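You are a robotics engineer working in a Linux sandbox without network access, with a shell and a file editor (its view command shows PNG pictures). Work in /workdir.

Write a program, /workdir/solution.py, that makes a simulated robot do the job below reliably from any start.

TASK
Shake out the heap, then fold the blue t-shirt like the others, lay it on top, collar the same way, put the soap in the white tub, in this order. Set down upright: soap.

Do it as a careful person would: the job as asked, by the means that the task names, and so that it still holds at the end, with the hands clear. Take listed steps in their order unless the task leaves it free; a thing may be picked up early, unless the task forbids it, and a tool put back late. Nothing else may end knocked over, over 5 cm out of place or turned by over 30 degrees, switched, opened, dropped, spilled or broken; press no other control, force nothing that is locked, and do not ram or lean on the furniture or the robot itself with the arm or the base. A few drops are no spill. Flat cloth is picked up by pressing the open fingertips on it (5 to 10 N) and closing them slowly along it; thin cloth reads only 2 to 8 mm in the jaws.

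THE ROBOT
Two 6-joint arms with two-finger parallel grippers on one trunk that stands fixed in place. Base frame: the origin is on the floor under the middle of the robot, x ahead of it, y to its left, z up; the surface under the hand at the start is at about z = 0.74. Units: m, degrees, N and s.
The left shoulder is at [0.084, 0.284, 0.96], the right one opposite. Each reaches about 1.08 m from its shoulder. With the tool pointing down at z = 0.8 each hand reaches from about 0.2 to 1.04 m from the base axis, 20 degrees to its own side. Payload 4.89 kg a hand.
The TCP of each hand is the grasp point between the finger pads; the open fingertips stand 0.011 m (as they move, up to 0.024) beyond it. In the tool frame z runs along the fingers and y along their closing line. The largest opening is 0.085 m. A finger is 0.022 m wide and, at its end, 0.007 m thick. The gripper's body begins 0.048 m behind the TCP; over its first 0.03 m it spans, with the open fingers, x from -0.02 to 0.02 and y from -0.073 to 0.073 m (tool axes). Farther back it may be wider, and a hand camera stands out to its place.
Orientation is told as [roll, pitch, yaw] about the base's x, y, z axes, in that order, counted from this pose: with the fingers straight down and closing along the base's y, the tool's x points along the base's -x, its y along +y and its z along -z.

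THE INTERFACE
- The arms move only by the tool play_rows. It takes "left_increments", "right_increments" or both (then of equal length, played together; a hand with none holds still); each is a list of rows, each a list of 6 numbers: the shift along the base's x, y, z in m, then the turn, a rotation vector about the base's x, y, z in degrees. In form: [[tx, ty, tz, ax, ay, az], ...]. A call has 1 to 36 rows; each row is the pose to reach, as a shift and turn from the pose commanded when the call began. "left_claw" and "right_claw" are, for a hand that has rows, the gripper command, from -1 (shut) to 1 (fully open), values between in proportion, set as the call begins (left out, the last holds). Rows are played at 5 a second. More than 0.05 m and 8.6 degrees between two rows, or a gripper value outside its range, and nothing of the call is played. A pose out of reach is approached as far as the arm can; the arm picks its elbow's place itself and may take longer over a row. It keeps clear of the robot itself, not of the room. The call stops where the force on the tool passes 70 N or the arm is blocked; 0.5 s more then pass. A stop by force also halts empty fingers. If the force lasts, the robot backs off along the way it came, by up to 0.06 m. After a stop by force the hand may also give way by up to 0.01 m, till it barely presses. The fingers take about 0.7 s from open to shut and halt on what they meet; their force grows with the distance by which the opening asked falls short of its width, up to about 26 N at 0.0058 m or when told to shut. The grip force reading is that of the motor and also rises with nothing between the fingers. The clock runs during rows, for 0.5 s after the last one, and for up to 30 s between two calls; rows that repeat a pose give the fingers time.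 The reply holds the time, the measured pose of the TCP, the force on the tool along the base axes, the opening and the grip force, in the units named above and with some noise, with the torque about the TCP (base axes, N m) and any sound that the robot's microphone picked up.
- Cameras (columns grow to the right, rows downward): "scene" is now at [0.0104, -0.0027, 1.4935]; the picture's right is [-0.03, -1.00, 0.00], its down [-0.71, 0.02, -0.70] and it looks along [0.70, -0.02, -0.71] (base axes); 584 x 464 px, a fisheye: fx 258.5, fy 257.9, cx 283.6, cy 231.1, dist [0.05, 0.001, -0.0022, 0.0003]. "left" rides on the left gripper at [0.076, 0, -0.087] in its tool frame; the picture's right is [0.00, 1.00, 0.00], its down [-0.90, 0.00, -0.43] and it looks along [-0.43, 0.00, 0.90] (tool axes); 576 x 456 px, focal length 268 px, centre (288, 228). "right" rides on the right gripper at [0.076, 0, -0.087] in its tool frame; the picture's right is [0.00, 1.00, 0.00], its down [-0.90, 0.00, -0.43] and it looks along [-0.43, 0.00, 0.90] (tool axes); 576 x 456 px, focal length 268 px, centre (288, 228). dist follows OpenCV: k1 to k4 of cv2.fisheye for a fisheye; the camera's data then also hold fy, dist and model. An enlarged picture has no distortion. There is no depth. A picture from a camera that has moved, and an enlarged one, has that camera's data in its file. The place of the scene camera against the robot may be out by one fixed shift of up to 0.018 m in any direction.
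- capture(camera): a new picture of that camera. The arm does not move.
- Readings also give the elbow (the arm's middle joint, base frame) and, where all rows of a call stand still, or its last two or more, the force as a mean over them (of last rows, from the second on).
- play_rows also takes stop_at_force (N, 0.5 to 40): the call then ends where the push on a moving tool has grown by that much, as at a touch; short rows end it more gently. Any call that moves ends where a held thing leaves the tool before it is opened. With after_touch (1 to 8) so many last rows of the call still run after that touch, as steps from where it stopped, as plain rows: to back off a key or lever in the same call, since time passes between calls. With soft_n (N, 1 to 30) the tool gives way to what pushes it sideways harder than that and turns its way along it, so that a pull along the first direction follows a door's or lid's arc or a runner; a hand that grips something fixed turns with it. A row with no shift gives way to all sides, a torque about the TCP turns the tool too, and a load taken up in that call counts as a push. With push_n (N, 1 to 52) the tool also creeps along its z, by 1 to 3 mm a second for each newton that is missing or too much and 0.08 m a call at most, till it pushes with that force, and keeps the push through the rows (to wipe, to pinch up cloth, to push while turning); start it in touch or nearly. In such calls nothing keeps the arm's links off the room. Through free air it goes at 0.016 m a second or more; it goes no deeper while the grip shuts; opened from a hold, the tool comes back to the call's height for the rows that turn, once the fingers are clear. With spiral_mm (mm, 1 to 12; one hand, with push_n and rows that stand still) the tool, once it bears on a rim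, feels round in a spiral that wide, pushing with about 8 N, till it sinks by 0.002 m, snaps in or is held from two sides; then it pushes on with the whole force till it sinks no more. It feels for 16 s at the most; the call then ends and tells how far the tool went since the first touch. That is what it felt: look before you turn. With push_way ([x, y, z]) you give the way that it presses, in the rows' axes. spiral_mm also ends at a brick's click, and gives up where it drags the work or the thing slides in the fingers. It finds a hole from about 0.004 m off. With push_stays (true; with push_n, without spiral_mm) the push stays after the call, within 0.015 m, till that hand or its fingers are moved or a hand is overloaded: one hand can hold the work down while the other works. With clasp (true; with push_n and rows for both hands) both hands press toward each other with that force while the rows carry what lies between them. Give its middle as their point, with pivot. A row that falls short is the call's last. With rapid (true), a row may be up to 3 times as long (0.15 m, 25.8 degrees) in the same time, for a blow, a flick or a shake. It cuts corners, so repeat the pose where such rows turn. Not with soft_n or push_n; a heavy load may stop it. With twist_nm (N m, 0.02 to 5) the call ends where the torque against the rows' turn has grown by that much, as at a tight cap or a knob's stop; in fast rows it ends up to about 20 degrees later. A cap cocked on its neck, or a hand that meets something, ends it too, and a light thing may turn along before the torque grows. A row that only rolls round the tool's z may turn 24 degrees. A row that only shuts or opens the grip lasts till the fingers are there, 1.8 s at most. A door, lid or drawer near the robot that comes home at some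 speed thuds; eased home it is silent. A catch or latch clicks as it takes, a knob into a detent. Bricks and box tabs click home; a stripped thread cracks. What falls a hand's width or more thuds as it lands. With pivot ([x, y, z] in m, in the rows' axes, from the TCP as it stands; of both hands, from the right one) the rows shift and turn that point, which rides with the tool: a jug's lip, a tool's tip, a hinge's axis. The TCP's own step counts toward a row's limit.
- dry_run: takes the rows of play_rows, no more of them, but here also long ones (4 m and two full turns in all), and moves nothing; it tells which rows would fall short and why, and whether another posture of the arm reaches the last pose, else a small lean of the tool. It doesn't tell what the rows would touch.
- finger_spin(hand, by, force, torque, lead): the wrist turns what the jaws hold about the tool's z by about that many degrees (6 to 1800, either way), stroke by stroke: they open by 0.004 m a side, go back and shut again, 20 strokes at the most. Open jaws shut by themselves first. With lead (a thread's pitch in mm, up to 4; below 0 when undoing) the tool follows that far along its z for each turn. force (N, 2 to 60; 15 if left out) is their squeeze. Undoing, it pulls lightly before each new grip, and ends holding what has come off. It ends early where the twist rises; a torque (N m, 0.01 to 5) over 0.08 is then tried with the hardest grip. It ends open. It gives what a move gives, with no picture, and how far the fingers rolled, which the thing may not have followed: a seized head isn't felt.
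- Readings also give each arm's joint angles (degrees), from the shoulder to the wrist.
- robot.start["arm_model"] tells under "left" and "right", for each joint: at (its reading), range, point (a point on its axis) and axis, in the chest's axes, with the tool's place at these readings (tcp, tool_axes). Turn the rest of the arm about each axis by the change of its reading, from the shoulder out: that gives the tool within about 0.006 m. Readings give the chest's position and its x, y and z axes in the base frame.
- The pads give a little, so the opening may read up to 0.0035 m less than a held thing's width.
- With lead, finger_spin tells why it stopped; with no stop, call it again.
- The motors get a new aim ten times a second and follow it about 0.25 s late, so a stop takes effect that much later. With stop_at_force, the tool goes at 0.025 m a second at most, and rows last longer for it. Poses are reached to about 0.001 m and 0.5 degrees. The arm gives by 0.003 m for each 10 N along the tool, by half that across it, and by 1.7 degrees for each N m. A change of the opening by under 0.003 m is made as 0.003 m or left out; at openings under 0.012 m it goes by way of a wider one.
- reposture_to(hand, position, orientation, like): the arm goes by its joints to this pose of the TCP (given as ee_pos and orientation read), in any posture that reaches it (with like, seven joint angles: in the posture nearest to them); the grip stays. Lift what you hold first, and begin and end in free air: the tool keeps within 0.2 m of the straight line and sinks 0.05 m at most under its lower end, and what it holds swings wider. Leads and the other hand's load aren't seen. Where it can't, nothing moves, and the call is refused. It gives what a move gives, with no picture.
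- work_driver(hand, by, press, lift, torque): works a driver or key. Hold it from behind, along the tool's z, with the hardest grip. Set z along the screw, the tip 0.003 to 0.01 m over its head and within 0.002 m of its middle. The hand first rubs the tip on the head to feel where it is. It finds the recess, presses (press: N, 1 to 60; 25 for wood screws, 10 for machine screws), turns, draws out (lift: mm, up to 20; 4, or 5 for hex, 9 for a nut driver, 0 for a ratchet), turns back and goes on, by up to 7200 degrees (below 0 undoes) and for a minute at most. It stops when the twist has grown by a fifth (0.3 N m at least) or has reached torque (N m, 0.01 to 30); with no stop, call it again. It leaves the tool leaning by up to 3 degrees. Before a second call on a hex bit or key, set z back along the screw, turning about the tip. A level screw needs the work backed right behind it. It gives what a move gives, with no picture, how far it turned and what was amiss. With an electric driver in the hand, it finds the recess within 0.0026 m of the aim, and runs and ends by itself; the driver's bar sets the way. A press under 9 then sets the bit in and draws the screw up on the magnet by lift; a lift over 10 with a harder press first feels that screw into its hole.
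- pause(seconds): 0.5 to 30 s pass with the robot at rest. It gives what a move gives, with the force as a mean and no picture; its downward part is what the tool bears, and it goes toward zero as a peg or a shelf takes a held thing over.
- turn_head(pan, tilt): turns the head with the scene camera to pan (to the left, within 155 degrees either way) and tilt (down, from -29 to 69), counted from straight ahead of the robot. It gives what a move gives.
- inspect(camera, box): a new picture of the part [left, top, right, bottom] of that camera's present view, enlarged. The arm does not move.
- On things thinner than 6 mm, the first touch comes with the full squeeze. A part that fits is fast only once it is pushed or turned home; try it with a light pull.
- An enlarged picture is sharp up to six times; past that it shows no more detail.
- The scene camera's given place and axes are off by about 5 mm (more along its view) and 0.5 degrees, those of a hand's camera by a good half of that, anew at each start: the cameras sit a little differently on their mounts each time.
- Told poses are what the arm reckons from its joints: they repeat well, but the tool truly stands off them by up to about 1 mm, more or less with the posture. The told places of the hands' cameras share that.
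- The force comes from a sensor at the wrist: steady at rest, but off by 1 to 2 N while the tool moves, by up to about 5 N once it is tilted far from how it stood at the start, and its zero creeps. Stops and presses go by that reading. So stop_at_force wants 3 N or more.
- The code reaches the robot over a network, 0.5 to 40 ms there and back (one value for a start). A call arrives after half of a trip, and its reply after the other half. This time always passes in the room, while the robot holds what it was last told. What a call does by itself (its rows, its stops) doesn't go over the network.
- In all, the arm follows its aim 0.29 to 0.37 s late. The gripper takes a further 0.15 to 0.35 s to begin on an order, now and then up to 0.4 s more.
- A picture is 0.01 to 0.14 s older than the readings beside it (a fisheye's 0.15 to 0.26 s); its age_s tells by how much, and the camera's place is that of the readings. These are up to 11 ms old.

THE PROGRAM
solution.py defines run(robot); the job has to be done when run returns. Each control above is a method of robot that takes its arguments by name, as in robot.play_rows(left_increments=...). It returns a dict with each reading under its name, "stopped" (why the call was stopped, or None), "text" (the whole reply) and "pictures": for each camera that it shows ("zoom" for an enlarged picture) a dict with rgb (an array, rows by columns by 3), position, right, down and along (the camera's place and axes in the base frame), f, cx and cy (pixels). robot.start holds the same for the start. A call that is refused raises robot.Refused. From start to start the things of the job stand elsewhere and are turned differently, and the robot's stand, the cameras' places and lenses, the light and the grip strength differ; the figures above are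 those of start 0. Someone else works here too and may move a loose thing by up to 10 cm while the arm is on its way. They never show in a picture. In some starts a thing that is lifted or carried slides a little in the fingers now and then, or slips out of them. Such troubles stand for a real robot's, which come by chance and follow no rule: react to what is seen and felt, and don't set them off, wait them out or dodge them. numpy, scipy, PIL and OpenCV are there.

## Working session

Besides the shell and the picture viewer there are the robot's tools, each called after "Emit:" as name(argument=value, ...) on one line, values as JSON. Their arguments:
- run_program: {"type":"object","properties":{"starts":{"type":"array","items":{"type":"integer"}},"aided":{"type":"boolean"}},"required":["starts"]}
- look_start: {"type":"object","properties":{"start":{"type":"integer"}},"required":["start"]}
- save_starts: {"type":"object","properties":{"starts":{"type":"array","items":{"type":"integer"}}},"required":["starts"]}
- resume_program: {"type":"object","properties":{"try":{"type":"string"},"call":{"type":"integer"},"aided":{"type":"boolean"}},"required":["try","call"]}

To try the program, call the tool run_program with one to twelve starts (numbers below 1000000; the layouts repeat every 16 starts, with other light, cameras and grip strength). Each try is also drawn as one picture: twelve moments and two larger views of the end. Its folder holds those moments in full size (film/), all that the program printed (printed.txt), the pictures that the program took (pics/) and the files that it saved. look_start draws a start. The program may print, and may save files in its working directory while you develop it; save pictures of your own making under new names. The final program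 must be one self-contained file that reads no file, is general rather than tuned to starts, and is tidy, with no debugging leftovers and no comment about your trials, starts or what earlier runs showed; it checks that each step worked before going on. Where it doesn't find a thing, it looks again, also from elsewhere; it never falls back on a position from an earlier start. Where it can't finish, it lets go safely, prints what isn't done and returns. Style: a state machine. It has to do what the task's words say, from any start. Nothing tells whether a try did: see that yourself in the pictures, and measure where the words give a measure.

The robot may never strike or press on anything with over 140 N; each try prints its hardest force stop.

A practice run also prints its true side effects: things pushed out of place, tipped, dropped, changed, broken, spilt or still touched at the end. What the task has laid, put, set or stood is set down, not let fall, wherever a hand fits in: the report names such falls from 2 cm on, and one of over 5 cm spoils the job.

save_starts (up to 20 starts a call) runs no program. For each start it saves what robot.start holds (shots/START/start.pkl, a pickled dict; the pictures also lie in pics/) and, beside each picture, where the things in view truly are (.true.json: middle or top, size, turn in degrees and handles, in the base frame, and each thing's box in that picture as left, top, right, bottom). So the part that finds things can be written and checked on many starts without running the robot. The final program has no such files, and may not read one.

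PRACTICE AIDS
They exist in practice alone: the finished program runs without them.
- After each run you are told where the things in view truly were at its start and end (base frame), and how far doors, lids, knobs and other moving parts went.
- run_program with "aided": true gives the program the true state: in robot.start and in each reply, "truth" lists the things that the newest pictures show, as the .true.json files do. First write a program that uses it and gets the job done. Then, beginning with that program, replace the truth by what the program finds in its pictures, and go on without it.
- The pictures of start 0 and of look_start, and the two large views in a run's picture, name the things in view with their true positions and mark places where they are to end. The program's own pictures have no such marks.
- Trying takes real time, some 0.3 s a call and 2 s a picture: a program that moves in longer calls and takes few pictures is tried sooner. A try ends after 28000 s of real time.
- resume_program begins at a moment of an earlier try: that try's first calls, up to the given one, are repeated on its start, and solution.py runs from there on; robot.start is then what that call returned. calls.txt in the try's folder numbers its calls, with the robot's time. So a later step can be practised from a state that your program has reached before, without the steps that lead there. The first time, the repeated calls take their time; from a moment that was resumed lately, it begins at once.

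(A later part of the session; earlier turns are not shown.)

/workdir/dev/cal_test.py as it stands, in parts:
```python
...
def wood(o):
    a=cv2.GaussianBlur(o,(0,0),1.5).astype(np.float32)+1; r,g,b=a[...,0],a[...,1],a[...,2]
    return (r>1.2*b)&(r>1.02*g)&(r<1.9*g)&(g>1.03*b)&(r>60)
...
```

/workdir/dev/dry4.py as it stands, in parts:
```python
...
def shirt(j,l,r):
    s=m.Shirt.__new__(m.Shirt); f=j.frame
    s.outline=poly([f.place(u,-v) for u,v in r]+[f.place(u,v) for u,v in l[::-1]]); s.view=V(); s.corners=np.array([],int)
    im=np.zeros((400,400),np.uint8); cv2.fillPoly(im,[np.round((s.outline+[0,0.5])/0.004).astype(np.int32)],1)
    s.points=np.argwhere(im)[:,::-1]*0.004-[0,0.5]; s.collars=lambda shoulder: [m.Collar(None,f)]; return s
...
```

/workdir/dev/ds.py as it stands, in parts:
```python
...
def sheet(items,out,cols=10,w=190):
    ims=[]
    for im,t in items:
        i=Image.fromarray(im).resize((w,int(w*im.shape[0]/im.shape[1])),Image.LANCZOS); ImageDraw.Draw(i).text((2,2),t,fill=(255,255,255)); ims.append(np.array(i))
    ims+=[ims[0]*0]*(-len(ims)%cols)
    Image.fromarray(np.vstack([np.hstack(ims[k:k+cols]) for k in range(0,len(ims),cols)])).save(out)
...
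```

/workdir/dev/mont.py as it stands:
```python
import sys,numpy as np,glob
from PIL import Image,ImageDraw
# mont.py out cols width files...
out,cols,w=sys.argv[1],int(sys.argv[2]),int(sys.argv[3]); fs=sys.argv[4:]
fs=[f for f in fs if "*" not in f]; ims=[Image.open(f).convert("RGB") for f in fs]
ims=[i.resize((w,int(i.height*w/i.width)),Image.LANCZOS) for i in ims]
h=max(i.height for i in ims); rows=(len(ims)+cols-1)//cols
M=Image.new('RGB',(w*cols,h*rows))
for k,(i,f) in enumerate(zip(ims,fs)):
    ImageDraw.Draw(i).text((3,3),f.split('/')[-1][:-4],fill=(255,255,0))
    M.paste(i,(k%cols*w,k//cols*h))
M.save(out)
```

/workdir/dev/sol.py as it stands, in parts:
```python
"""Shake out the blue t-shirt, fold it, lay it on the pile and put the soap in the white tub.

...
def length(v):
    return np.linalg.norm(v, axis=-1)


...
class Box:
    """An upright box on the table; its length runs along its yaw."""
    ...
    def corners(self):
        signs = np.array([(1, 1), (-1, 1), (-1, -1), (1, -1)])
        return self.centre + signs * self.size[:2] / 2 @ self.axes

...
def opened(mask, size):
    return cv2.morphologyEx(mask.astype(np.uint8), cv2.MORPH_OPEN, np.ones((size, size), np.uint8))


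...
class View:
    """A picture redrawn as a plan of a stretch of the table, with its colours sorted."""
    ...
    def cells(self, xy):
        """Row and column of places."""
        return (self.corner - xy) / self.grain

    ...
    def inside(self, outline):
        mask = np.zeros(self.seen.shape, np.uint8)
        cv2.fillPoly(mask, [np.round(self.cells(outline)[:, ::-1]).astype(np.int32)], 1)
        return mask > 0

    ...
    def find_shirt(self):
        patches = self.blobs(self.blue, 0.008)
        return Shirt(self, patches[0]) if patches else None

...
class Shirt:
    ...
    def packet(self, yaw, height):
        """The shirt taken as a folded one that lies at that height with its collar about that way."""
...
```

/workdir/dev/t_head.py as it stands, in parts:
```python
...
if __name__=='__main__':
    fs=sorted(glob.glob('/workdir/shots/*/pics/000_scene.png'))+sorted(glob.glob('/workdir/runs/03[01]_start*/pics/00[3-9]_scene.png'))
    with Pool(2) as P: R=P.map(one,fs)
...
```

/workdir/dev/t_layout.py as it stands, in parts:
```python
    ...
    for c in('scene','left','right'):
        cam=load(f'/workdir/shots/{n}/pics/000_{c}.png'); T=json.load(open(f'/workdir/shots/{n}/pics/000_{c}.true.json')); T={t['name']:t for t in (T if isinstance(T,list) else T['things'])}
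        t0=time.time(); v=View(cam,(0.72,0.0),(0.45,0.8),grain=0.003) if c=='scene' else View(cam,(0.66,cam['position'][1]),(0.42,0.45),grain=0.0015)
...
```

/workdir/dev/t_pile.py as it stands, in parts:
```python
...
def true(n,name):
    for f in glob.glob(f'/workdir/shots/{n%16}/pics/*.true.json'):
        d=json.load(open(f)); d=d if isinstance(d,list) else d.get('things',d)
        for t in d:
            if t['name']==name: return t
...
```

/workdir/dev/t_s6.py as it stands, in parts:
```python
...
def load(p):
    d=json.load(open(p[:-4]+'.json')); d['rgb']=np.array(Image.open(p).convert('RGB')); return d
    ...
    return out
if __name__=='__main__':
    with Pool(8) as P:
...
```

```bash
cd /workdir/runs; python3 ../dev/mont.py ../dev/v/a.png 5 380 044_start*/v*_pile.png; ls 044_start*/v*_pile.png | tr '\n' ' '; for s in 044_start*; do echo $s; grep -E 'PACKET|STATE (stack|check_stack|align)' $s/log.txt | cut -c1-170 | grep PACKET; done
```

```text
044_start400/v11_pile.png 044_start401/v10_pile.png 044_start403/v11_pile.png 044_start404/v13_pile.png 044_start404/v31_pile.png 044_start406/v10_pile.png 044_start409/v11_pile.png 044_start410/v33_pile.png 044_start411/v24_pile.png 044_start412/v10_pile.png 044_start414/v11_pile.png 044_start414/v24_pile.png 044_start415/v25_pile.png 044_start400
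PACKET size [0.231 0.215] model [0.235 0.211] out 0.005 fill 0.983 sun [0.151 0.003] offset [ 0.072 -0.38 ] turn 1.1
PACKET size [0.24  0.223] model [0.234 0.211] out 0.004 fill 0.987 sun [0.153 0.003] offset [-0.    -0.004] turn -0.4
044_start401
PACKET size [0.225 0.199] model [0.234 0.211] out 0.008 fill 0.995 sun [ 0.144 -0.003] offset [ 0.034 -0.361] turn -3.1
PACKET size [0.235 0.208] model [0.234 0.211] out 0.012 fill 0.988 sun [ 0.15 -0.01] offset [ 0.003 -0.001] turn 0.9
044_start403
PACKET size [0.232 0.219] model [0.236 0.213] out 0.008 fill 0.978 sun [0.149 0.004] offset [-0.023 -0.412] turn -5.1
PACKET size [0.235 0.234] model [0.235 0.212] out 0.007 fill 0.973 sun [0.151 0.003] offset [-0.002  0.002] turn -2.2
044_start404
PACKET size [0.233 0.206] model [0.234 0.211] out 0.005 fill 0.986 sun [0.157 0.004] offset [-0.072 -0.443] turn -9.5
PACKET size [0.218 0.212] model [0.233 0.21 ] out 0.022 fill 0.996 sun [ 0.139 -0.006] offset [ 0.005 -0.012] turn 7.8
PACKET size [0.226 0.206] model [0.233 0.21 ] out 0.005 fill 0.993 sun [0.142 0.002] offset [-0.058 -0.409] turn -12.6
PACKET size [0.236 0.211] model [0.233 0.21 ] out 0.006 fill 0.987 sun [ 0.146 -0.002] offset [-0.002  0.001] turn -0.2
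044_start406
PACKET size [0.226 0.208] model [0.234 0.21 ] out 0.006 fill 0.991 sun [ 0.145 -0.002] offset [-0.019 -0.385] turn -15.5
PACKET size [0.238 0.218] model [0.233 0.21 ] out 0.005 fill 0.980 sun [ 0.149 -0.002] offset [0.004 0.   ] turn -0.9
044_start407
PACKET size [0.228 0.22 ] model [0.233 0.21 ] out 0.003 fill 0.982 sun [0.147 0.015] offset [ 0.065 -0.427] turn -5.2
044_start409
PACKET size [0.228 0.204] model [0.235 0.212] out 0.003 fill 0.989 sun [ 0.146 -0.003] offset [ 0.006 -0.353] turn 4.9
PACKET size [0.235 0.215] model [0.234 0.211] out 0.009 fill 0.993 sun [ 0.146 -0.007] offset [ 0.001 -0.005] turn -1.0
044_start410
PACKET size [0.225 0.22 ] model [0.235 0.212] out 0.007 fill 0.983 sun False offset [ 0.009 -0.408] turn -7.5
PACKET size [0.234 0.215] model [0.235 0.212] out 0.003 fill 0.969 sun [0.17  0.004] offset [ 0.03  -0.462] turn 0.6
PACKET size [0.227 0.215] model [0.235 0.212] out 0.008 fill 0.979 sun [0.136 0.02 ] offset [ 0.008 -0.434] turn -1.5
PACKET size [0.237 0.231] model [0.235 0.212] out 0.008 fill 0.972 sun [0.138 0.017] offset [ 0.004 -0.   ] turn 0.7
044_start411
PACKET size [0.235 0.206] model [0.234 0.211] out 0.009 fill 0.981 sun [ 0.165 -0.   ] offset [ 0.144 -0.389] turn 2.0
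PACKET size [0.226 0.207] model [0.234 0.211] out 0.005 fill 0.985 sun [ 0.154 -0.003] offset [ 0.154 -0.364] turn 2.0
PACKET size [0.24  0.212] model [0.233 0.21 ] out 0.011 fill 0.985 sun [ 0.157 -0.005] offset [ 0.005 -0.014] turn -1.6
044_start412
PACKET size [0.22  0.201] model [0.231 0.208] out 0.003 fill 0.981 sun [0.138 0.003] offset [-0.062 -0.424] turn -9.7
PACKET size [0.232 0.214] model [0.23  0.208] out 0.012 fill 0.973 sun [0.142 0.005] offset [ 0.001 -0.002] turn -1.3
044_start414
PACKET size [0.229 0.208] model [0.235 0.212] out 0.008 fill 0.994 sun [0.144 0.006] offset [ 0.024 -0.395] turn -0.7
PACKET size [0.261 0.223] model [0.234 0.211] out 0.004 fill 0.965 sun [0.163 0.005] offset [0.006 0.003] turn 2.9
PACKET size [0.233 0.205] model [0.234 0.211] out 0.005 fill 0.978 sun [0.145 0.001] offset [ 0.02  -0.377] turn 2.8
PACKET size [0.26  0.224] model [0.234 0.211] out 0.005 fill 0.963 sun [ 0.158 -0.001] offset [0.005 0.002] turn 3.8
044_start415
PACKET size [0.233 0.207] model [0.235 0.211] out 0.009 fill 0.992 sun [ 0.155 -0.002] offset [ 0.043 -0.462] turn -4.0
PACKET size [0.267 0.233] model [0.234 0.211] out 0.003 fill 0.996 sun [ 0.174 -0.011] offset [0.007 0.006] turn 0.2
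```

View /workdir/dev/v/a.png

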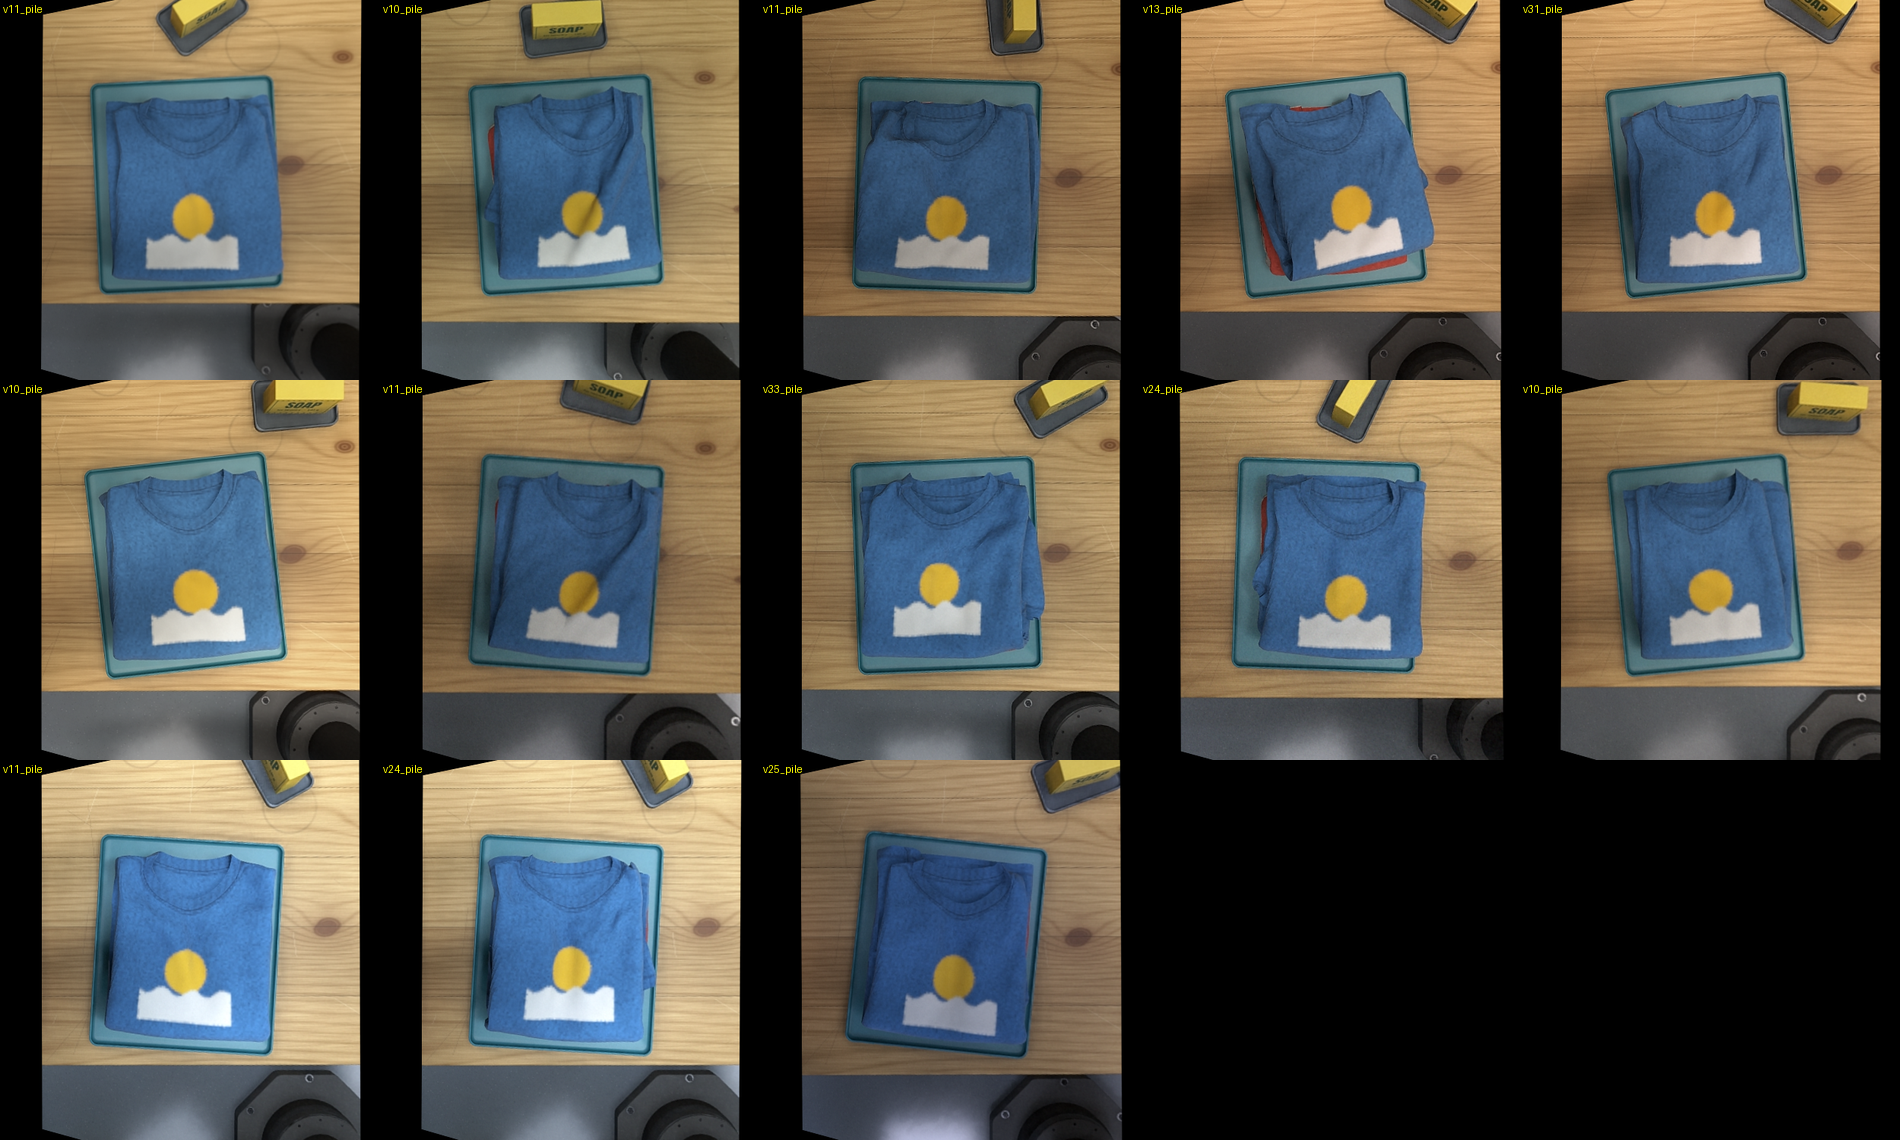

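```bash
cd /workdir/dev; cat ds.py | head -50; cat > t_p2.py <<'E'
import sys,glob,pickle,numpy as np,cv2
from sol import *
import ds
items=[]
for f in sum((sorted(glob.glob(g)) for g in sys.argv[1:]),[]):
    d=pickle.load(open(f,'rb')); pile=Box(**d['state']['pile'])
    v=View(d['cam'],pile.centre,(0.25,0.25),pile.top+0.006,0.001); s=v.find_shirt(); p=s.packet(pile.yaw,v.height)
    r,g,b=cv2.split(np.log(cv2.GaussianBlur(v.rgb.astype(np.float32),(0,0),0.8)+4)); ratio=(g-b)/np.minimum(r-b,-0.01)
    core=v.inside(replace(pile,size=(0.18,0.16,0)).corners())&(r-b<-0.3)
    print(f[14:],np.round(p.box.size[:2],3),'shirt ratio',np.percentile(ratio[core],[1,50,99]).round(2),'others',np.percentile(ratio[(r-b<-0.3)&~v.inside(replace(pile,size=(0.27,0.25,0)).corners())&v.inside(replace(pile,size=(0.3,0.26,0)).corners())],[1,10,50,90,99]).round(2))
    im=v.rgb.copy(); cv2.polylines(im,[np.round(v.cells(s.outline)[:,::-1]).astype(np.int32)],True,(255,0,255),1)
    items.append((im[70:430,70:430],f.split('start')[1][:7]))
ds.sheet(items,'v/a.png',5,380)
E
python3 t_p2.py '../runs/044_start*/v*_pile.pkl'
```

```text
import sys,glob,pickle,re; sys.path.insert(0,'/workdir/dev')
import numpy as np, cv2
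from PIL import Image, ImageDraw
import sol as m
def files(runs): return [f for r in runs for f in sorted(glob.glob(f'/workdir/runs/{r}_start*/v*.pkl')) if not re.search('pile|fold_half',f)]
def shirt(f):
    d=pickle.load(open(f,'rb'))
    if not isinstance(d,dict) or 'cam' not in d or d['cam'] is None: return None,None
    return m.View(d['cam'],(d['E']+0.28,d['yc']),(0.34,0.33)).find_shirt(),d
def tag(f): return f.split('start')[1][:-4].replace('/v',':')
def sheet(items,out,cols=10,w=190):
    ims=[]
    for im,t in items:
        i=Image.fromarray(im).resize((w,int(w*im.shape[0]/im.shape[1])),Image.LANCZOS); ImageDraw.Draw(i).text((2,2),t,fill=(255,255,255)); ims.append(np.array(i))
    ims+=[ims[0]*0]*(-len(ims)%cols)
    Image.fromarray(np.vstack([np.hstack(ims[k:k+cols]) for k in range(0,len(ims),cols)])).save(out)
def px(v,p): return tuple(int(x) for x in v.cells(np.array(p))[::-1])
art400/v11_pile.pkl [0.24  0.223] shirt ratio [0.41 0.43 0.47] others [0.02 0.1  0.12 0.14 0.15]
art401/v10_pile.pkl [0.235 0.208] shirt ratio [0.39 0.41 0.44] others [-0.02  0.08  0.11  0.12  0.14]
art403/v11_pile.pkl [0.235 0.234] shirt ratio [0.41 0.44 0.48] others [-0.06  0.05  0.09  0.11  0.13]
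art404/v13_pile.pkl [0.218 0.212] shirt ratio [0.43 0.45 0.51] others [-0.02  0.06  0.1   0.12  0.54]
art404/v31_pile.pkl [0.236 0.211] shirt ratio [0.43 0.45 0.51] others [-0.02  0.07  0.1   0.12  0.13]
art406/v10_pile.pkl [0.238 0.218] shirt ratio [0.39 0.41 0.45] others [-0.05  0.05  0.08  0.09  0.1 ]
art409/v11_pile.pkl [0.235 0.215] shirt ratio [0.41 0.44 0.49] others [0.02 0.1  0.14 0.17 0.2 ]
art410/v33_pile.pkl [0.237 0.231] shirt ratio [0.41 0.43 0.48] others [0.   0.11 0.15 0.18 0.2 ]
art411/v24_pile.pkl [0.24  0.212] shirt ratio [0.42 0.44 0.49] others [0.03 0.11 0.15 0.18 0.21]
art412/v10_pile.pkl [0.232 0.214] shirt ratio [0.42 0.44 0.49] others [0.   0.08 0.11 0.13 0.14]
art414/v11_pile.pkl [0.261 0.223] shirt ratio [0.41 0.43 0.49] others [0.12 0.17 0.2  0.26 0.28]
art414/v24_pile.pkl [0.26  0.224] shirt ratio [0.42 0.43 0.49] others [0.13 0.17 0.2  0.26 0.28]
art415/v25_pile.pkl [0.267 0.233] shirt ratio [0.47 0.49 0.6 ] others [0.22 0.24 0.29 0.36 0.38]
```

View /workdir/dev/v/a.png

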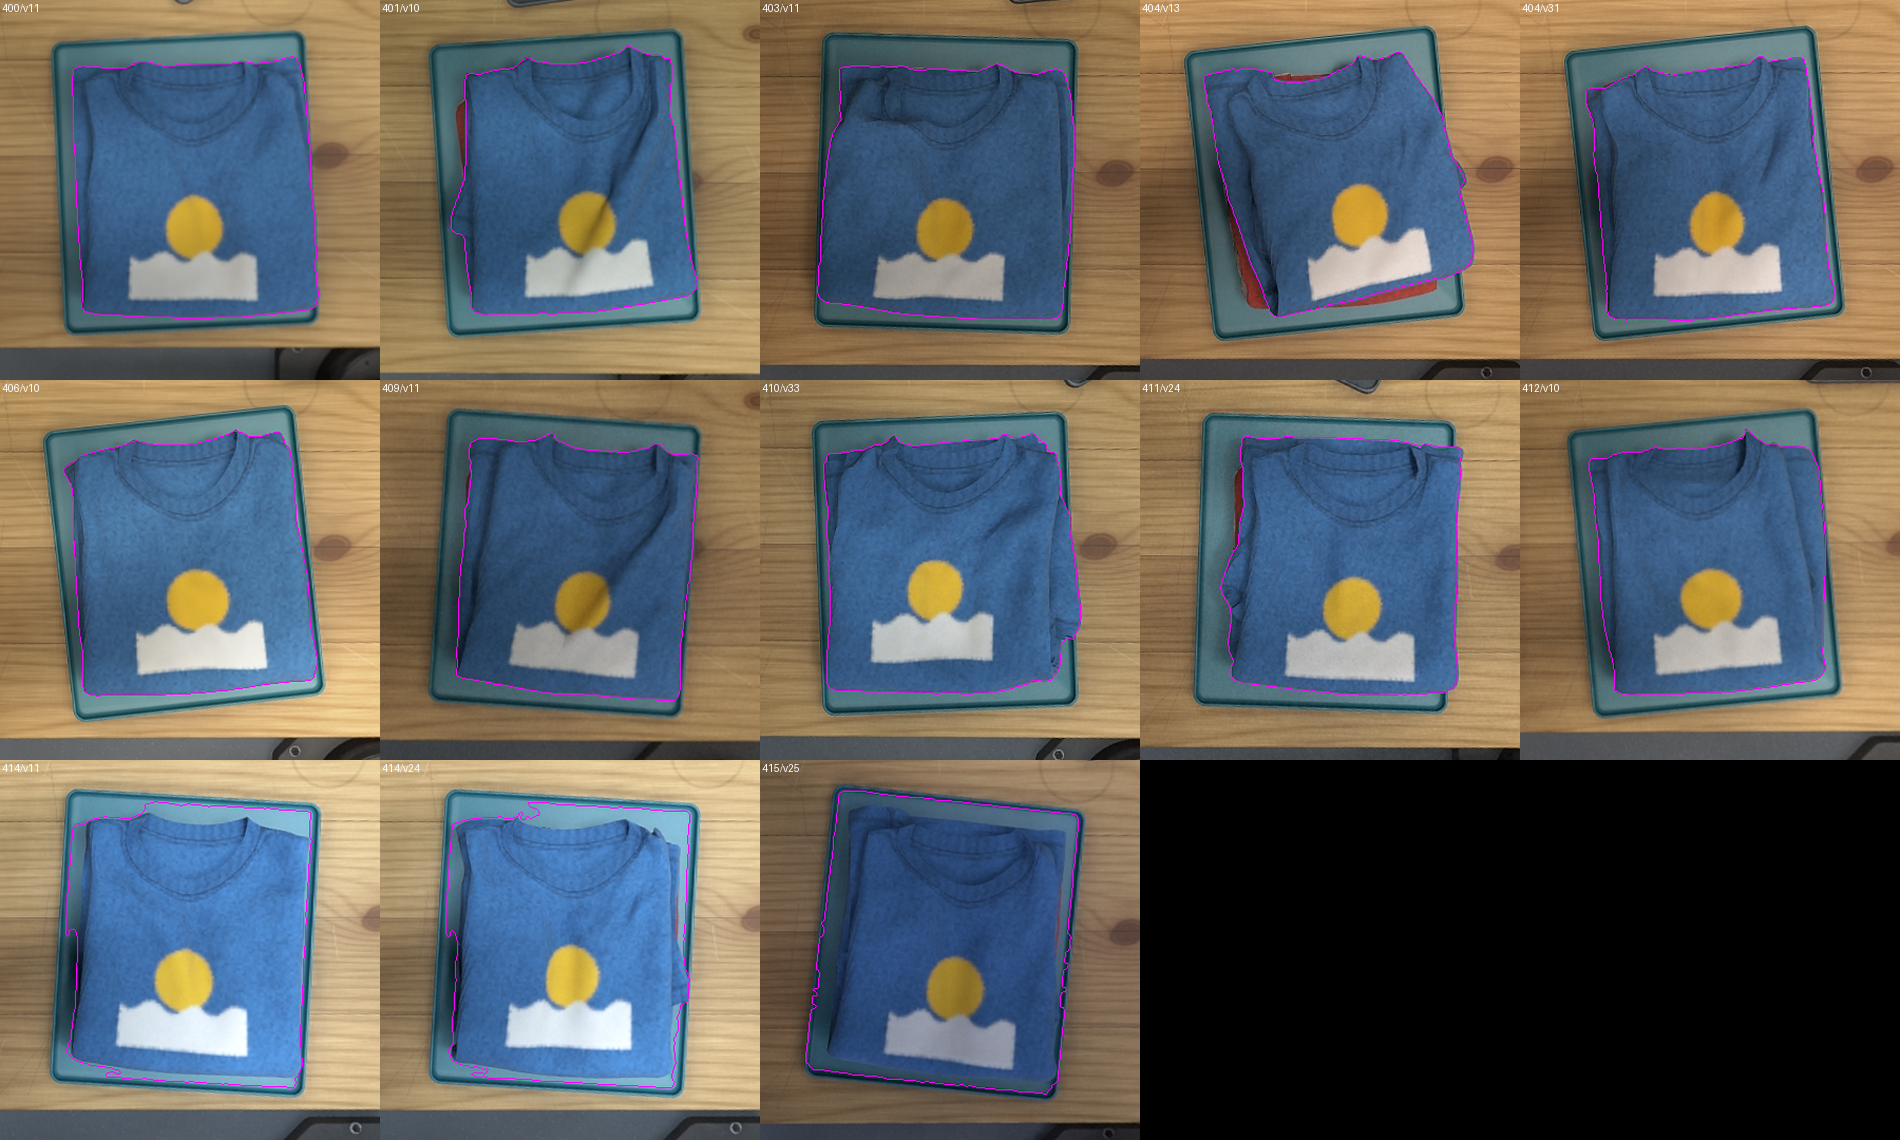

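Emit:
save_starts(starts=[500,501,502,503,504,505,506,507,508,509,510,511,512,513,514,515,516,517,414,415])

```text
shots/500: start.pkl, pics/000_scene.true.json, pics/000_right.true.json, pics/000_left.true.json
shots/501: start.pkl, pics/000_scene.true.json, pics/000_right.true.json, pics/000_left.true.json
shots/502: start.pkl, pics/000_scene.true.json, pics/000_right.true.json, pics/000_left.true.json
shots/503: start.pkl, pics/000_scene.true.json, pics/000_right.true.json, pics/000_left.true.json
shots/504: start.pkl, pics/000_scene.true.json, pics/000_right.true.json, pics/000_left.true.json
shots/505: start.pkl, pics/000_scene.true.json, pics/000_right.true.json, pics/000_left.true.json
shots/506: start.pkl, pics/000_scene.true.json, pics/000_right.true.json, pics/000_left.true.json
shots/507: start.pkl, pics/000_scene.true.json, pics/000_right.true.json, pics/000_left.true.json
shots/508: start.pkl, pics/000_scene.true.json, pics/000_right.true.json, pics/000_left.true.json
shots/509: start.pkl, pics/000_scene.true.json, pics/000_right.true.json, pics/000_left.true.json
shots/510: start.pkl, pics/000_scene.true.json, pics/000_right.true.json, pics/000_left.true.json
shots/511: start.pkl, pics/000_scene.true.json, pics/000_right.true.json, pics/000_left.true.json
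shots/512: start.pkl, pics/000_scene.true.json, pics/000_right.true.json, pics/000_left.true.json
shots/513: start.pkl, pics/000_scene.true.json, pics/000_right.true.json, pics/000_left.true.json
shots/514: start.pkl, pics/000_scene.true.json, pics/000_right.true.json, pics/000_left.true.json
shots/515: start.pkl, pics/000_scene.true.json, pics/000_right.true.json, pics/000_left.true.json
shots/516: start.pkl, pics/000_scene.true.json, pics/000_right.true.json, pics/000_left.true.json
shots/517: start.pkl, pics/000_scene.true.json, pics/000_right.true.json, pics/000_left.true.json
shots/414: start.pkl, pics/000_scene.true.json, pics/000_right.true.json, pics/000_left.true.json
shots/415: start.pkl, pics/000_scene.true.json, pics/000_right.true.json, pics/000_left.true.json
```

Emit:
save_starts(starts=[518,519,520,521,522,523,524,525,526,527,528,529,530,531,532,533,534,535,536,537])

```text
shots/518: start.pkl, pics/000_scene.true.json, pics/000_right.true.json, pics/000_left.true.json
shots/519: start.pkl, pics/000_scene.true.json, pics/000_right.true.json, pics/000_left.true.json
shots/520: start.pkl, pics/000_scene.true.json, pics/000_right.true.json, pics/000_left.true.json
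shots/521: start.pkl, pics/000_scene.true.json, pics/000_right.true.json, pics/000_left.true.json
shots/522: start.pkl, pics/000_scene.true.json, pics/000_right.true.json, pics/000_left.true.json
shots/523: start.pkl, pics/000_scene.true.json, pics/000_right.true.json, pics/000_left.true.json
shots/524: start.pkl, pics/000_scene.true.json, pics/000_right.true.json, pics/000_left.true.json
shots/525: start.pkl, pics/000_scene.true.json, pics/000_right.true.json, pics/000_left.true.json
shots/526: start.pkl, pics/000_scene.true.json, pics/000_right.true.json, pics/000_left.true.json
shots/527: start.pkl, pics/000_scene.true.json, pics/000_right.true.json, pics/000_left.true.json
shots/528: start.pkl, pics/000_scene.true.json, pics/000_right.true.json, pics/000_left.true.json
shots/529: start.pkl, pics/000_scene.true.json, pics/000_right.true.json, pics/000_left.true.json
shots/530: start.pkl, pics/000_scene.true.json, pics/000_right.true.json, pics/000_left.true.json
shots/531: start.pkl, pics/000_scene.true.json, pics/000_right.true.json, pics/000_left.true.json
shots/532: start.pkl, pics/000_scene.true.json, pics/000_right.true.json, pics/000_left.true.json
shots/533: start.pkl, pics/000_scene.true.json, pics/000_right.true.json, pics/000_left.true.json
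shots/534: start.pkl, pics/000_scene.true.json, pics/000_right.true.json, pics/000_left.true.json
shots/535: start.pkl, pics/000_scene.true.json, pics/000_right.true.json, pics/000_left.true.json
shots/536: start.pkl, pics/000_scene.true.json, pics/000_right.true.json, pics/000_left.true.json
shots/537: start.pkl, pics/000_scene.true.json, pics/000_right.true.json, pics/000_left.true.json
```

Emit:
save_starts(starts=[538,539,540,541,542,543,544,545,546,547,548,549,550,551,552,553,554,555,556,557])

```text
shots/538: start.pkl, pics/000_scene.true.json, pics/000_right.true.json, pics/000_left.true.json
shots/539: start.pkl, pics/000_scene.true.json, pics/000_right.true.json, pics/000_left.true.json
shots/540: start.pkl, pics/000_scene.true.json, pics/000_right.true.json, pics/000_left.true.json
shots/541: start.pkl, pics/000_scene.true.json, pics/000_right.true.json, pics/000_left.true.json
shots/542: start.pkl, pics/000_scene.true.json, pics/000_right.true.json, pics/000_left.true.json
shots/543: start.pkl, pics/000_scene.true.json, pics/000_right.true.json, pics/000_left.true.json
shots/544: start.pkl, pics/000_scene.true.json, pics/000_right.true.json, pics/000_left.true.json
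shots/545: start.pkl, pics/000_scene.true.json, pics/000_right.true.json, pics/000_left.true.json
shots/546: start.pkl, pics/000_scene.true.json, pics/000_right.true.json, pics/000_left.true.json
shots/547: start.pkl, pics/000_scene.true.json, pics/000_right.true.json, pics/000_left.true.json
shots/548: start.pkl, pics/000_scene.true.json, pics/000_right.true.json, pics/000_left.true.json
shots/549: start.pkl, pics/000_scene.true.json, pics/000_right.true.json, pics/000_left.true.json
shots/550: start.pkl, pics/000_scene.true.json, pics/000_right.true.json, pics/000_left.true.json
shots/551: start.pkl, pics/000_scene.true.json, pics/000_right.true.json, pics/000_left.true.json
shots/552: start.pkl, pics/000_scene.true.json, pics/000_right.true.json, pics/000_left.true.json
shots/553: start.pkl, pics/000_scene.true.json, pics/000_right.true.json, pics/000_left.true.json
shots/554: start.pkl, pics/000_scene.true.json, pics/000_right.true.json, pics/000_left.true.json
shots/555: start.pkl, pics/000_scene.true.json, pics/000_right.true.json, pics/000_left.true.json
shots/556: start.pkl, pics/000_scene.true.json, pics/000_right.true.json, pics/000_left.true.json
shots/557: start.pkl, pics/000_scene.true.json, pics/000_right.true.json, pics/000_left.true.json
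```

Emit:
save_starts(starts=[558,559,560,561,562,563,564,565,566,567,568,569,570,571,572,573,574,575,576,577])

```text
shots/558: start.pkl, pics/000_scene.true.json, pics/000_right.true.json, pics/000_left.true.json
shots/559: start.pkl, pics/000_scene.true.json, pics/000_right.true.json, pics/000_left.true.json
shots/560: start.pkl, pics/000_scene.true.json, pics/000_right.true.json, pics/000_left.true.json
shots/561: start.pkl, pics/000_scene.true.json, pics/000_right.true.json, pics/000_left.true.json
shots/562: start.pkl, pics/000_scene.true.json, pics/000_right.true.json, pics/000_left.true.json
shots/563: start.pkl, pics/000_scene.true.json, pics/000_right.true.json, pics/000_left.true.json
shots/564: start.pkl, pics/000_scene.true.json, pics/000_right.true.json, pics/000_left.true.json
shots/565: start.pkl, pics/000_scene.true.json, pics/000_right.true.json, pics/000_left.true.json
shots/566: start.pkl, pics/000_scene.true.json, pics/000_right.true.json, pics/000_left.true.json
shots/567: start.pkl, pics/000_scene.true.json, pics/000_right.true.json, pics/000_left.true.json
shots/568: start.pkl, pics/000_scene.true.json, pics/000_right.true.json, pics/000_left.true.json
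shots/569: start.pkl, pics/000_scene.true.json, pics/000_right.true.json, pics/000_left.true.json
shots/570: start.pkl, pics/000_scene.true.json, pics/000_right.true.json, pics/000_left.true.json
shots/571: start.pkl, pics/000_scene.true.json, pics/000_right.true.json, pics/000_left.true.json
shots/572: start.pkl, pics/000_scene.true.json, pics/000_right.true.json, pics/000_left.true.json
shots/573: start.pkl, pics/000_scene.true.json, pics/000_right.true.json, pics/000_left.true.json
shots/574: start.pkl, pics/000_scene.true.json, pics/000_right.true.json, pics/000_left.true.json
shots/575: start.pkl, pics/000_scene.true.json, pics/000_right.true.json, pics/000_left.true.json
shots/576: start.pkl, pics/000_scene.true.json, pics/000_right.true.json, pics/000_left.true.json
shots/577: start.pkl, pics/000_scene.true.json, pics/000_right.true.json, pics/000_left.true.json
```

```bash
cd /workdir/dev; cat > t_cast.py <<'E'
import sys,glob,json,pickle,numpy as np,cv2
from PIL import Image
from sol import *
def load(p):
    d=json.load(open(p[:-4]+'.json')); d['rgb']=np.array(Image.open(p).convert('RGB')); return d
TR={}
for n in range(36):
    for c in('scene','left','right'):
        for t in json.load(open(f'/workdir/shots/{n}/pics/000_{c}.true.json'))['things']: TR.setdefault(n%16,{}).setdefault(t['name'],t)
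def box(t): return Box(tuple(t['size']),centre=np.array(t['centre'][:2]),yaw=t['yaw'])
starts=sorted(int(d.split('/')[-1]) for d in glob.glob('/workdir/shots/*'))
if __name__=='__main__':
  rows=[]
  for n in starts:
    T=TR[n%16]
    for c in('scene','left','right'):
        p=load(f'/workdir/shots/{n}/pics/000_{c}.png'); v=View(p,(0.72,0.1),(0.42,0.7),grain=0.003)
        r,g,b=cv2.split(np.log(cv2.GaussianBlur(v.rgb.astype(np.float32),(0,0),0.8)+4)); red,yel=r-g,g-b
        tray=box(T['t-shirt tray']); cool=v.seen&(r-b<-0.2)&(b>np.log(40))
        tm=v.inside(tray.corners())&cool; tm=opened(tm,2)>0; sm=(length(v.xy-T['blue t-shirt']['centre'][:2])<0.09)&cool
        wm=v.wood&(v.xy[...,0]>tray.centre[0]-0.15)
        if tm.sum()<100 or wm.sum()<100: continue
        q=lambda m,a,k: np.percentile(a[m],k) if m.sum()>50 else np.nan
        ratio=yel/np.minimum(red+yel,-0.01)
        rows.append((n,'slr'.index(c[0]),q(wm,red,50),q(wm,yel,50),q(wm,g,50),q(tm,red,50),q(tm,yel,50),q(sm,red,50),q(sm,yel,50),q(tm,ratio,90),q(sm,ratio,5),q(sm,ratio,50)))
  rows=np.array(rows); np.save('cast.npy',rows); np.set_printoptions(precision=2,suppress=True,linewidth=200)
  print('n cam wood(red yel g) tray(red yel) shirt(red yel) trayratio90 shirtratio5 shirt50')
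  print(len(rows)); print(np.nanpercentile(rows,[0,2,50,98,100],axis=0))
  print(rows[np.argsort(-rows[:,9])[:25]]); print(rows[np.argsort(np.nan_to_num(rows[:,10],nan=9))[:10]])
E
python3 t_cast.py
```

```text
n cam wood(red yel g) tray(red yel) shirt(red yel) trayratio90 shirtratio5 shirt50
344
[[  0.     0.     0.     0.25   4.65  -0.77  -0.21  -0.52  -0.45  -0.01   0.26   0.38]
 [  3.     0.     0.08   0.32   4.76  -0.7   -0.15  -0.5   -0.39   0.02   0.33   0.39]
 [500.5    1.     0.2    0.43   5.1   -0.59  -0.07  -0.4   -0.31   0.13   0.41   0.44]
 [574.     2.     0.26   0.51   5.43  -0.38  -0.    -0.3   -0.24   0.26   0.45   0.49]
 [577.     2.     0.3    0.52   5.55  -0.33   0.01  -0.27  -0.2    0.41   0.47   0.51]]
[[415.     1.     0.18   0.29   4.97  -0.58  -0.21  -0.45  -0.45   0.41   0.47   0.51]
 [521.     1.     0.14   0.32   5.1   -0.65  -0.16  -0.46  -0.4    0.37   0.44   0.47]
 [103.     1.     0.14   0.36   4.98  -0.55  -0.14  -0.5   -0.4    0.33   0.43   0.45]
 [103.     0.     0.12   0.37   4.91  -0.59  -0.14  -0.52  -0.4    0.3    0.42   0.44]
 [571.     0.     0.17   0.36   4.84  -0.61  -0.16  -0.46  -0.41   0.28   0.45   0.47]
 [501.     1.     0.16   0.37   5.05  -0.64  -0.14  -0.41  -0.35   0.27   0.43   0.46]
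 [535.     1.     0.17   0.37   5.12  -0.43  -0.12  -0.47  -0.37   0.26   0.43   0.45]
 [561.     1.     0.18   0.39   4.79  -0.51  -0.13  -0.45  -0.37   0.26   0.42   0.46]
 [414.     1.     0.07   0.27   5.46  -0.62  -0.14  -0.35  -0.3    0.26   0.39   0.46]
 [530.     1.     0.15   0.34   5.25  -0.44  -0.12  -0.45  -0.36   0.26   0.41   0.45]
 [530.     0.     0.14   0.36   5.15  -0.63  -0.13  -0.44  -0.36   0.25   0.41   0.46]
 [ 30.     1.     0.19   0.37   5.27  -0.58  -0.12  -0.36  -0.32   0.24   0.44   0.49]
 [500.     1.     0.16   0.34   5.28  -0.63  -0.14  -0.4   -0.33   0.24   0.42   0.48]
 [552.     1.     0.15   0.37   5.09  -0.53  -0.13  -0.47  -0.36   0.24   0.41   0.44]
 [507.     1.     0.21   0.38   5.17  -0.49  -0.1   -0.42  -0.34   0.24   0.43   0.46]
 [415.     0.     0.22   0.36   4.99  -0.61  -0.15  -0.38  -0.39   0.24   0.47   0.51]
 [100.     1.     0.11   0.32   5.08  -0.68  -0.17  -0.52  -0.41   0.23   0.42   0.45]
 [134.     1.     0.12   0.41   4.96  -0.52  -0.09  -0.49  -0.33   0.23   0.38   0.4 ]
 [414.     0.     0.05   0.25   5.42  -0.55  -0.11  -0.39  -0.29   0.22   0.35   0.43]
 [534.     1.     0.22   0.43   5.01  -0.38  -0.07  -0.39  -0.32   0.22   0.42   0.45]
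 [506.     0.     0.16   0.37   5.05  -0.64  -0.13  -0.46  -0.37   0.22   0.43   0.45]
 [ 31.     0.     0.18   0.37   5.12  -0.61  -0.12  -0.39  -0.34   0.22   0.43   0.48]
 [523.     1.     0.2    0.42   4.88  -0.4   -0.08  -0.45  -0.34   0.22   0.42   0.44]
 [  7.     0.     0.2    0.4    4.85  -0.6   -0.12  -0.43  -0.36   0.21   0.43   0.46]
 [ 34.     1.     0.15   0.35   5.22  -0.6   -0.13  -0.48  -0.36   0.21   0.41   0.44]]
[[106.     0.     0.02   0.34   5.53  -0.63  -0.09  -0.42  -0.28   0.14   0.26   0.4 ]
 [127.     1.     0.     0.34   5.55  -0.53  -0.02  -0.33  -0.21   0.04   0.27   0.4 ]
 [125.     1.     0.1    0.39   5.45  -0.5   -0.01  -0.29  -0.2    0.04   0.28   0.4 ]
 [574.     2.     0.09   0.31   5.32  -0.68  -0.13  -0.45  -0.34   0.18   0.29   0.42]
 [508.     1.     0.04   0.3    5.51  -0.57  -0.06  -0.38  -0.23   0.11   0.3    0.39]
 [514.     1.     0.2    0.47   4.67  -0.66  -0.06  -0.35  -0.24   0.1    0.32   0.4 ]
 [130.     0.     0.12   0.41   5.43  -0.48  -0.04  -0.29  -0.25   0.09   0.32   0.46]
 [ 23.     0.     0.16   0.45   5.34  -0.59  -0.03  -0.36  -0.25   0.07   0.33   0.41]
 [ 35.     0.     0.15   0.46   5.07  -0.67  -0.05  -0.44  -0.28   0.09   0.34   0.39]
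 [127.     0.     0.08   0.36   5.41  -0.5    0.    -0.27  -0.21   0.02   0.34   0.43]]
```

```bash
cd /workdir/dev; cat > t_cast2.py <<'E'
from t_cast import *
def cands(v):
    r,g,b=cv2.split(np.log(cv2.GaussianBlur(v.rgb.astype(np.float32),(0,0),0.8)+4)); red,yel=r-g,g-b
    lit=v.seen&(np.maximum(r,b)>np.log(28)); cool=lit&(red+yel<-0.3); hue=yel/np.minimum(red+yel,-0.3)
    sure=cool&(hue>0.38); H=np.median(hue[sure]) if sure.any() else 0.44; Y=np.median(yel[sure]) if sure.any() else -0.3
    gl=b>np.log(225)
    return cool,{'old':hue>0.25,'A.11':hue>np.where(gl,0.25,H-0.11),'A.09':hue>np.where(gl,0.25,H-0.09),'A.11ng':hue>H-0.11,'fix.33':hue>np.where(gl,0.25,0.33),
       'C.6':(hue>0.25)&((yel<0.6*Y)|gl),'C.55':(hue>0.25)&((yel<0.55*Y)|gl),'C.6ng':(hue>0.25)&(yel<0.6*Y),'D':(hue>0.25)&((yel<0.55*Y)|gl|(hue>H-0.07))}
E_={}
def add(tag,v,tm,sm):
    cool,C=cands(v); tm=opened(tm&cool,2)>0; sm=cv2.erode((sm&cool).astype(np.uint8),np.ones((3,3)))>0
    for k,m in C.items():
        if tm.sum()>100: E_.setdefault(k,[[],[]])[0].append((round(float((opened(m&tm,2)).sum()/tm.sum()),3),tag))
        if sm.sum()>100: E_.setdefault(k,[[],[]])[1].append((round(float((~m&sm).sum()/sm.sum()),3),tag))
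for n in starts:
    T=TR[n%16]
    for c in('scene','left','right'):
        p=load(f'/workdir/shots/{n}/pics/000_{c}.png'); v=View(p,(0.72,0.1),(0.42,0.7),grain=0.003)
        add(f'{n}{c[0]}',v,v.inside(box(T['t-shirt tray']).corners()),length(v.xy-T['blue t-shirt']['centre'][:2])<0.12)
for f in sum((glob.glob(f'/workdir/runs/{r}_start*/v*.pkl') for r in ('036','044')),[]):
    d=pickle.load(open(f,'rb')); pile=Box(**d['state']['pile']); tag=f.split('start')[1][:7]
    if 'pile' in f:
        v=View(d['cam'],pile.centre,(0.25,0.25),pile.top+0.006,0.001)
        add(tag+'P',v,~v.inside(replace(pile,size=(0.265,0.25,0)).corners()),v.inside(replace(pile,size=(0.2,0.18,0)).corners()))
    elif int(tag[-2:])%3==0:
        v=View(d['cam'],(d['E']+0.28,d['yc']),(0.34,0.33)); t=v.inside(replace(pile,size=(0.33,0.29,0)).corners())
        add(tag,v,t&False,~t)
for k,(a,b) in E_.items():
    print(k,'\n  tray',sorted(a)[::-1][:9],'\n  shirt',sorted(b)[::-1][:9])
E
python3 t_cast2.py
```

```text
old 
  tray [(0.776, '415/v25P'), (0.755, '415l'), (0.365, '218/v10P'), (0.351, '414/v11P'), (0.327, '414/v24P'), (0.231, '218/v21P'), (0.079, '103s'), (0.077, '571s'), (0.069, '103l')] 
  shirt [(0.053, '106s'), (0.052, '130s'), (0.028, '127l'), (0.014, '125l'), (0.001, '508l'), (0.001, '14r'), (0.0, '9s'), (0.0, '9r'), (0.0, '9l')]
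A.11 
  tray [(0.225, '218/v10P'), (0.191, '415/v25P'), (0.038, '415l'), (0.038, '404/v13P'), (0.036, '103s'), (0.022, '571s'), (0.011, '414/v24P'), (0.008, '539s'), (0.006, '414/v11P')] 
  shirt [(0.053, '106s'), (0.052, '130s'), (0.035, '127l'), (0.027, '125l'), (0.02, '14r'), (0.016, '124r'), (0.009, '126r'), (0.004, '508r'), (0.003, '540r')]
A.09 
  tray [(0.224, '218/v10P'), (0.141, '415/v25P'), (0.038, '404/v13P'), (0.028, '103s'), (0.026, '415l'), (0.016, '571s'), (0.009, '414/v24P'), (0.008, '539s'), (0.004, '414/v11P')] 
  shirt [(0.053, '130s'), (0.053, '106s'), (0.044, '127l'), (0.039, '125l'), (0.035, '14r'), (0.025, '124r'), (0.018, '508r'), (0.018, '126r'), (0.009, '540r')]
A.11ng 
  tray [(0.225, '218/v10P'), (0.191, '415/v25P'), (0.038, '415l'), (0.038, '404/v13P'), (0.036, '103s'), (0.022, '571s'), (0.011, '414/v24P'), (0.006, '414/v11P'), (0.003, '574s')] 
  shirt [(0.196, '106s'), (0.183, '130s'), (0.161, '125l'), (0.139, '127l'), (0.068, '127s'), (0.067, '508l'), (0.051, '552s'), (0.02, '14r'), (0.016, '124r')]
fix.33 
  tray [(0.517, '415/v25P'), (0.226, '218/v10P'), (0.072, '415l'), (0.038, '404/v13P'), (0.036, '571s'), (0.036, '103s'), (0.011, '414/v24P'), (0.009, '530s'), (0.009, '501l')] 
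  shirt [(0.053, '106s'), (0.052, '130s'), (0.044, '14r'), (0.044, '127l'), (0.042, '508r'), (0.029, '125l'), (0.027, '124r'), (0.012, '134l'), (0.011, '126r')]
C.6 
  tray [(0.174, '218/v10P'), (0.02, '404/v13P'), (0.008, '539s'), (0.0, '9s'), (0.0, '9l'), (0.0, '8s'), (0.0, '8l'), (0.0, '7s'), (0.0, '7l')] 
  shirt [(0.065, '508r'), (0.054, '106s'), (0.052, '130s'), (0.038, '127l'), (0.034, '14r'), (0.031, '574l'), (0.031, '414l'), (0.03, '545l'), (0.029, '134l')]
C.55 
  tray [(0.183, '218/v10P'), (0.022, '404/v13P'), (0.008, '539s'), (0.0, '9s'), (0.0, '9l'), (0.0, '8s'), (0.0, '8l'), (0.0, '7s'), (0.0, '7l')] 
  shirt [(0.053, '106s'), (0.052, '130s'), (0.042, '508r'), (0.035, '127l'), (0.024, '414l'), (0.024, '125l'), (0.022, '14r'), (0.021, '574l'), (0.021, '134l')]
C.6ng 
  tray [(0.174, '218/v10P'), (0.02, '404/v13P'), (0.0, '9s'), (0.0, '9l'), (0.0, '8s'), (0.0, '8l'), (0.0, '7s'), (0.0, '7l'), (0.0, '6s')] 
  shirt [(0.196, '106s'), (0.14, '508l'), (0.12, '125l'), (0.105, '127l'), (0.095, '130s'), (0.065, '508r'), (0.047, '552s'), (0.045, '574l'), (0.042, '127s')]
D 
  tray [(0.221, '218/v10P'), (0.141, '415/v25P'), (0.035, '404/v13P'), (0.015, '415l'), (0.014, '571s'), (0.008, '539s'), (0.007, '414/v24P'), (0.007, '103s'), (0.003, '414/v11P')] 
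  shirt [(0.053, '106s'), (0.052, '130s'), (0.035, '127l'), (0.03, '508r'), (0.024, '125l'), (0.02, '14r'), (0.014, '124r'), (0.013, '414l'), (0.013, '134l')]
```

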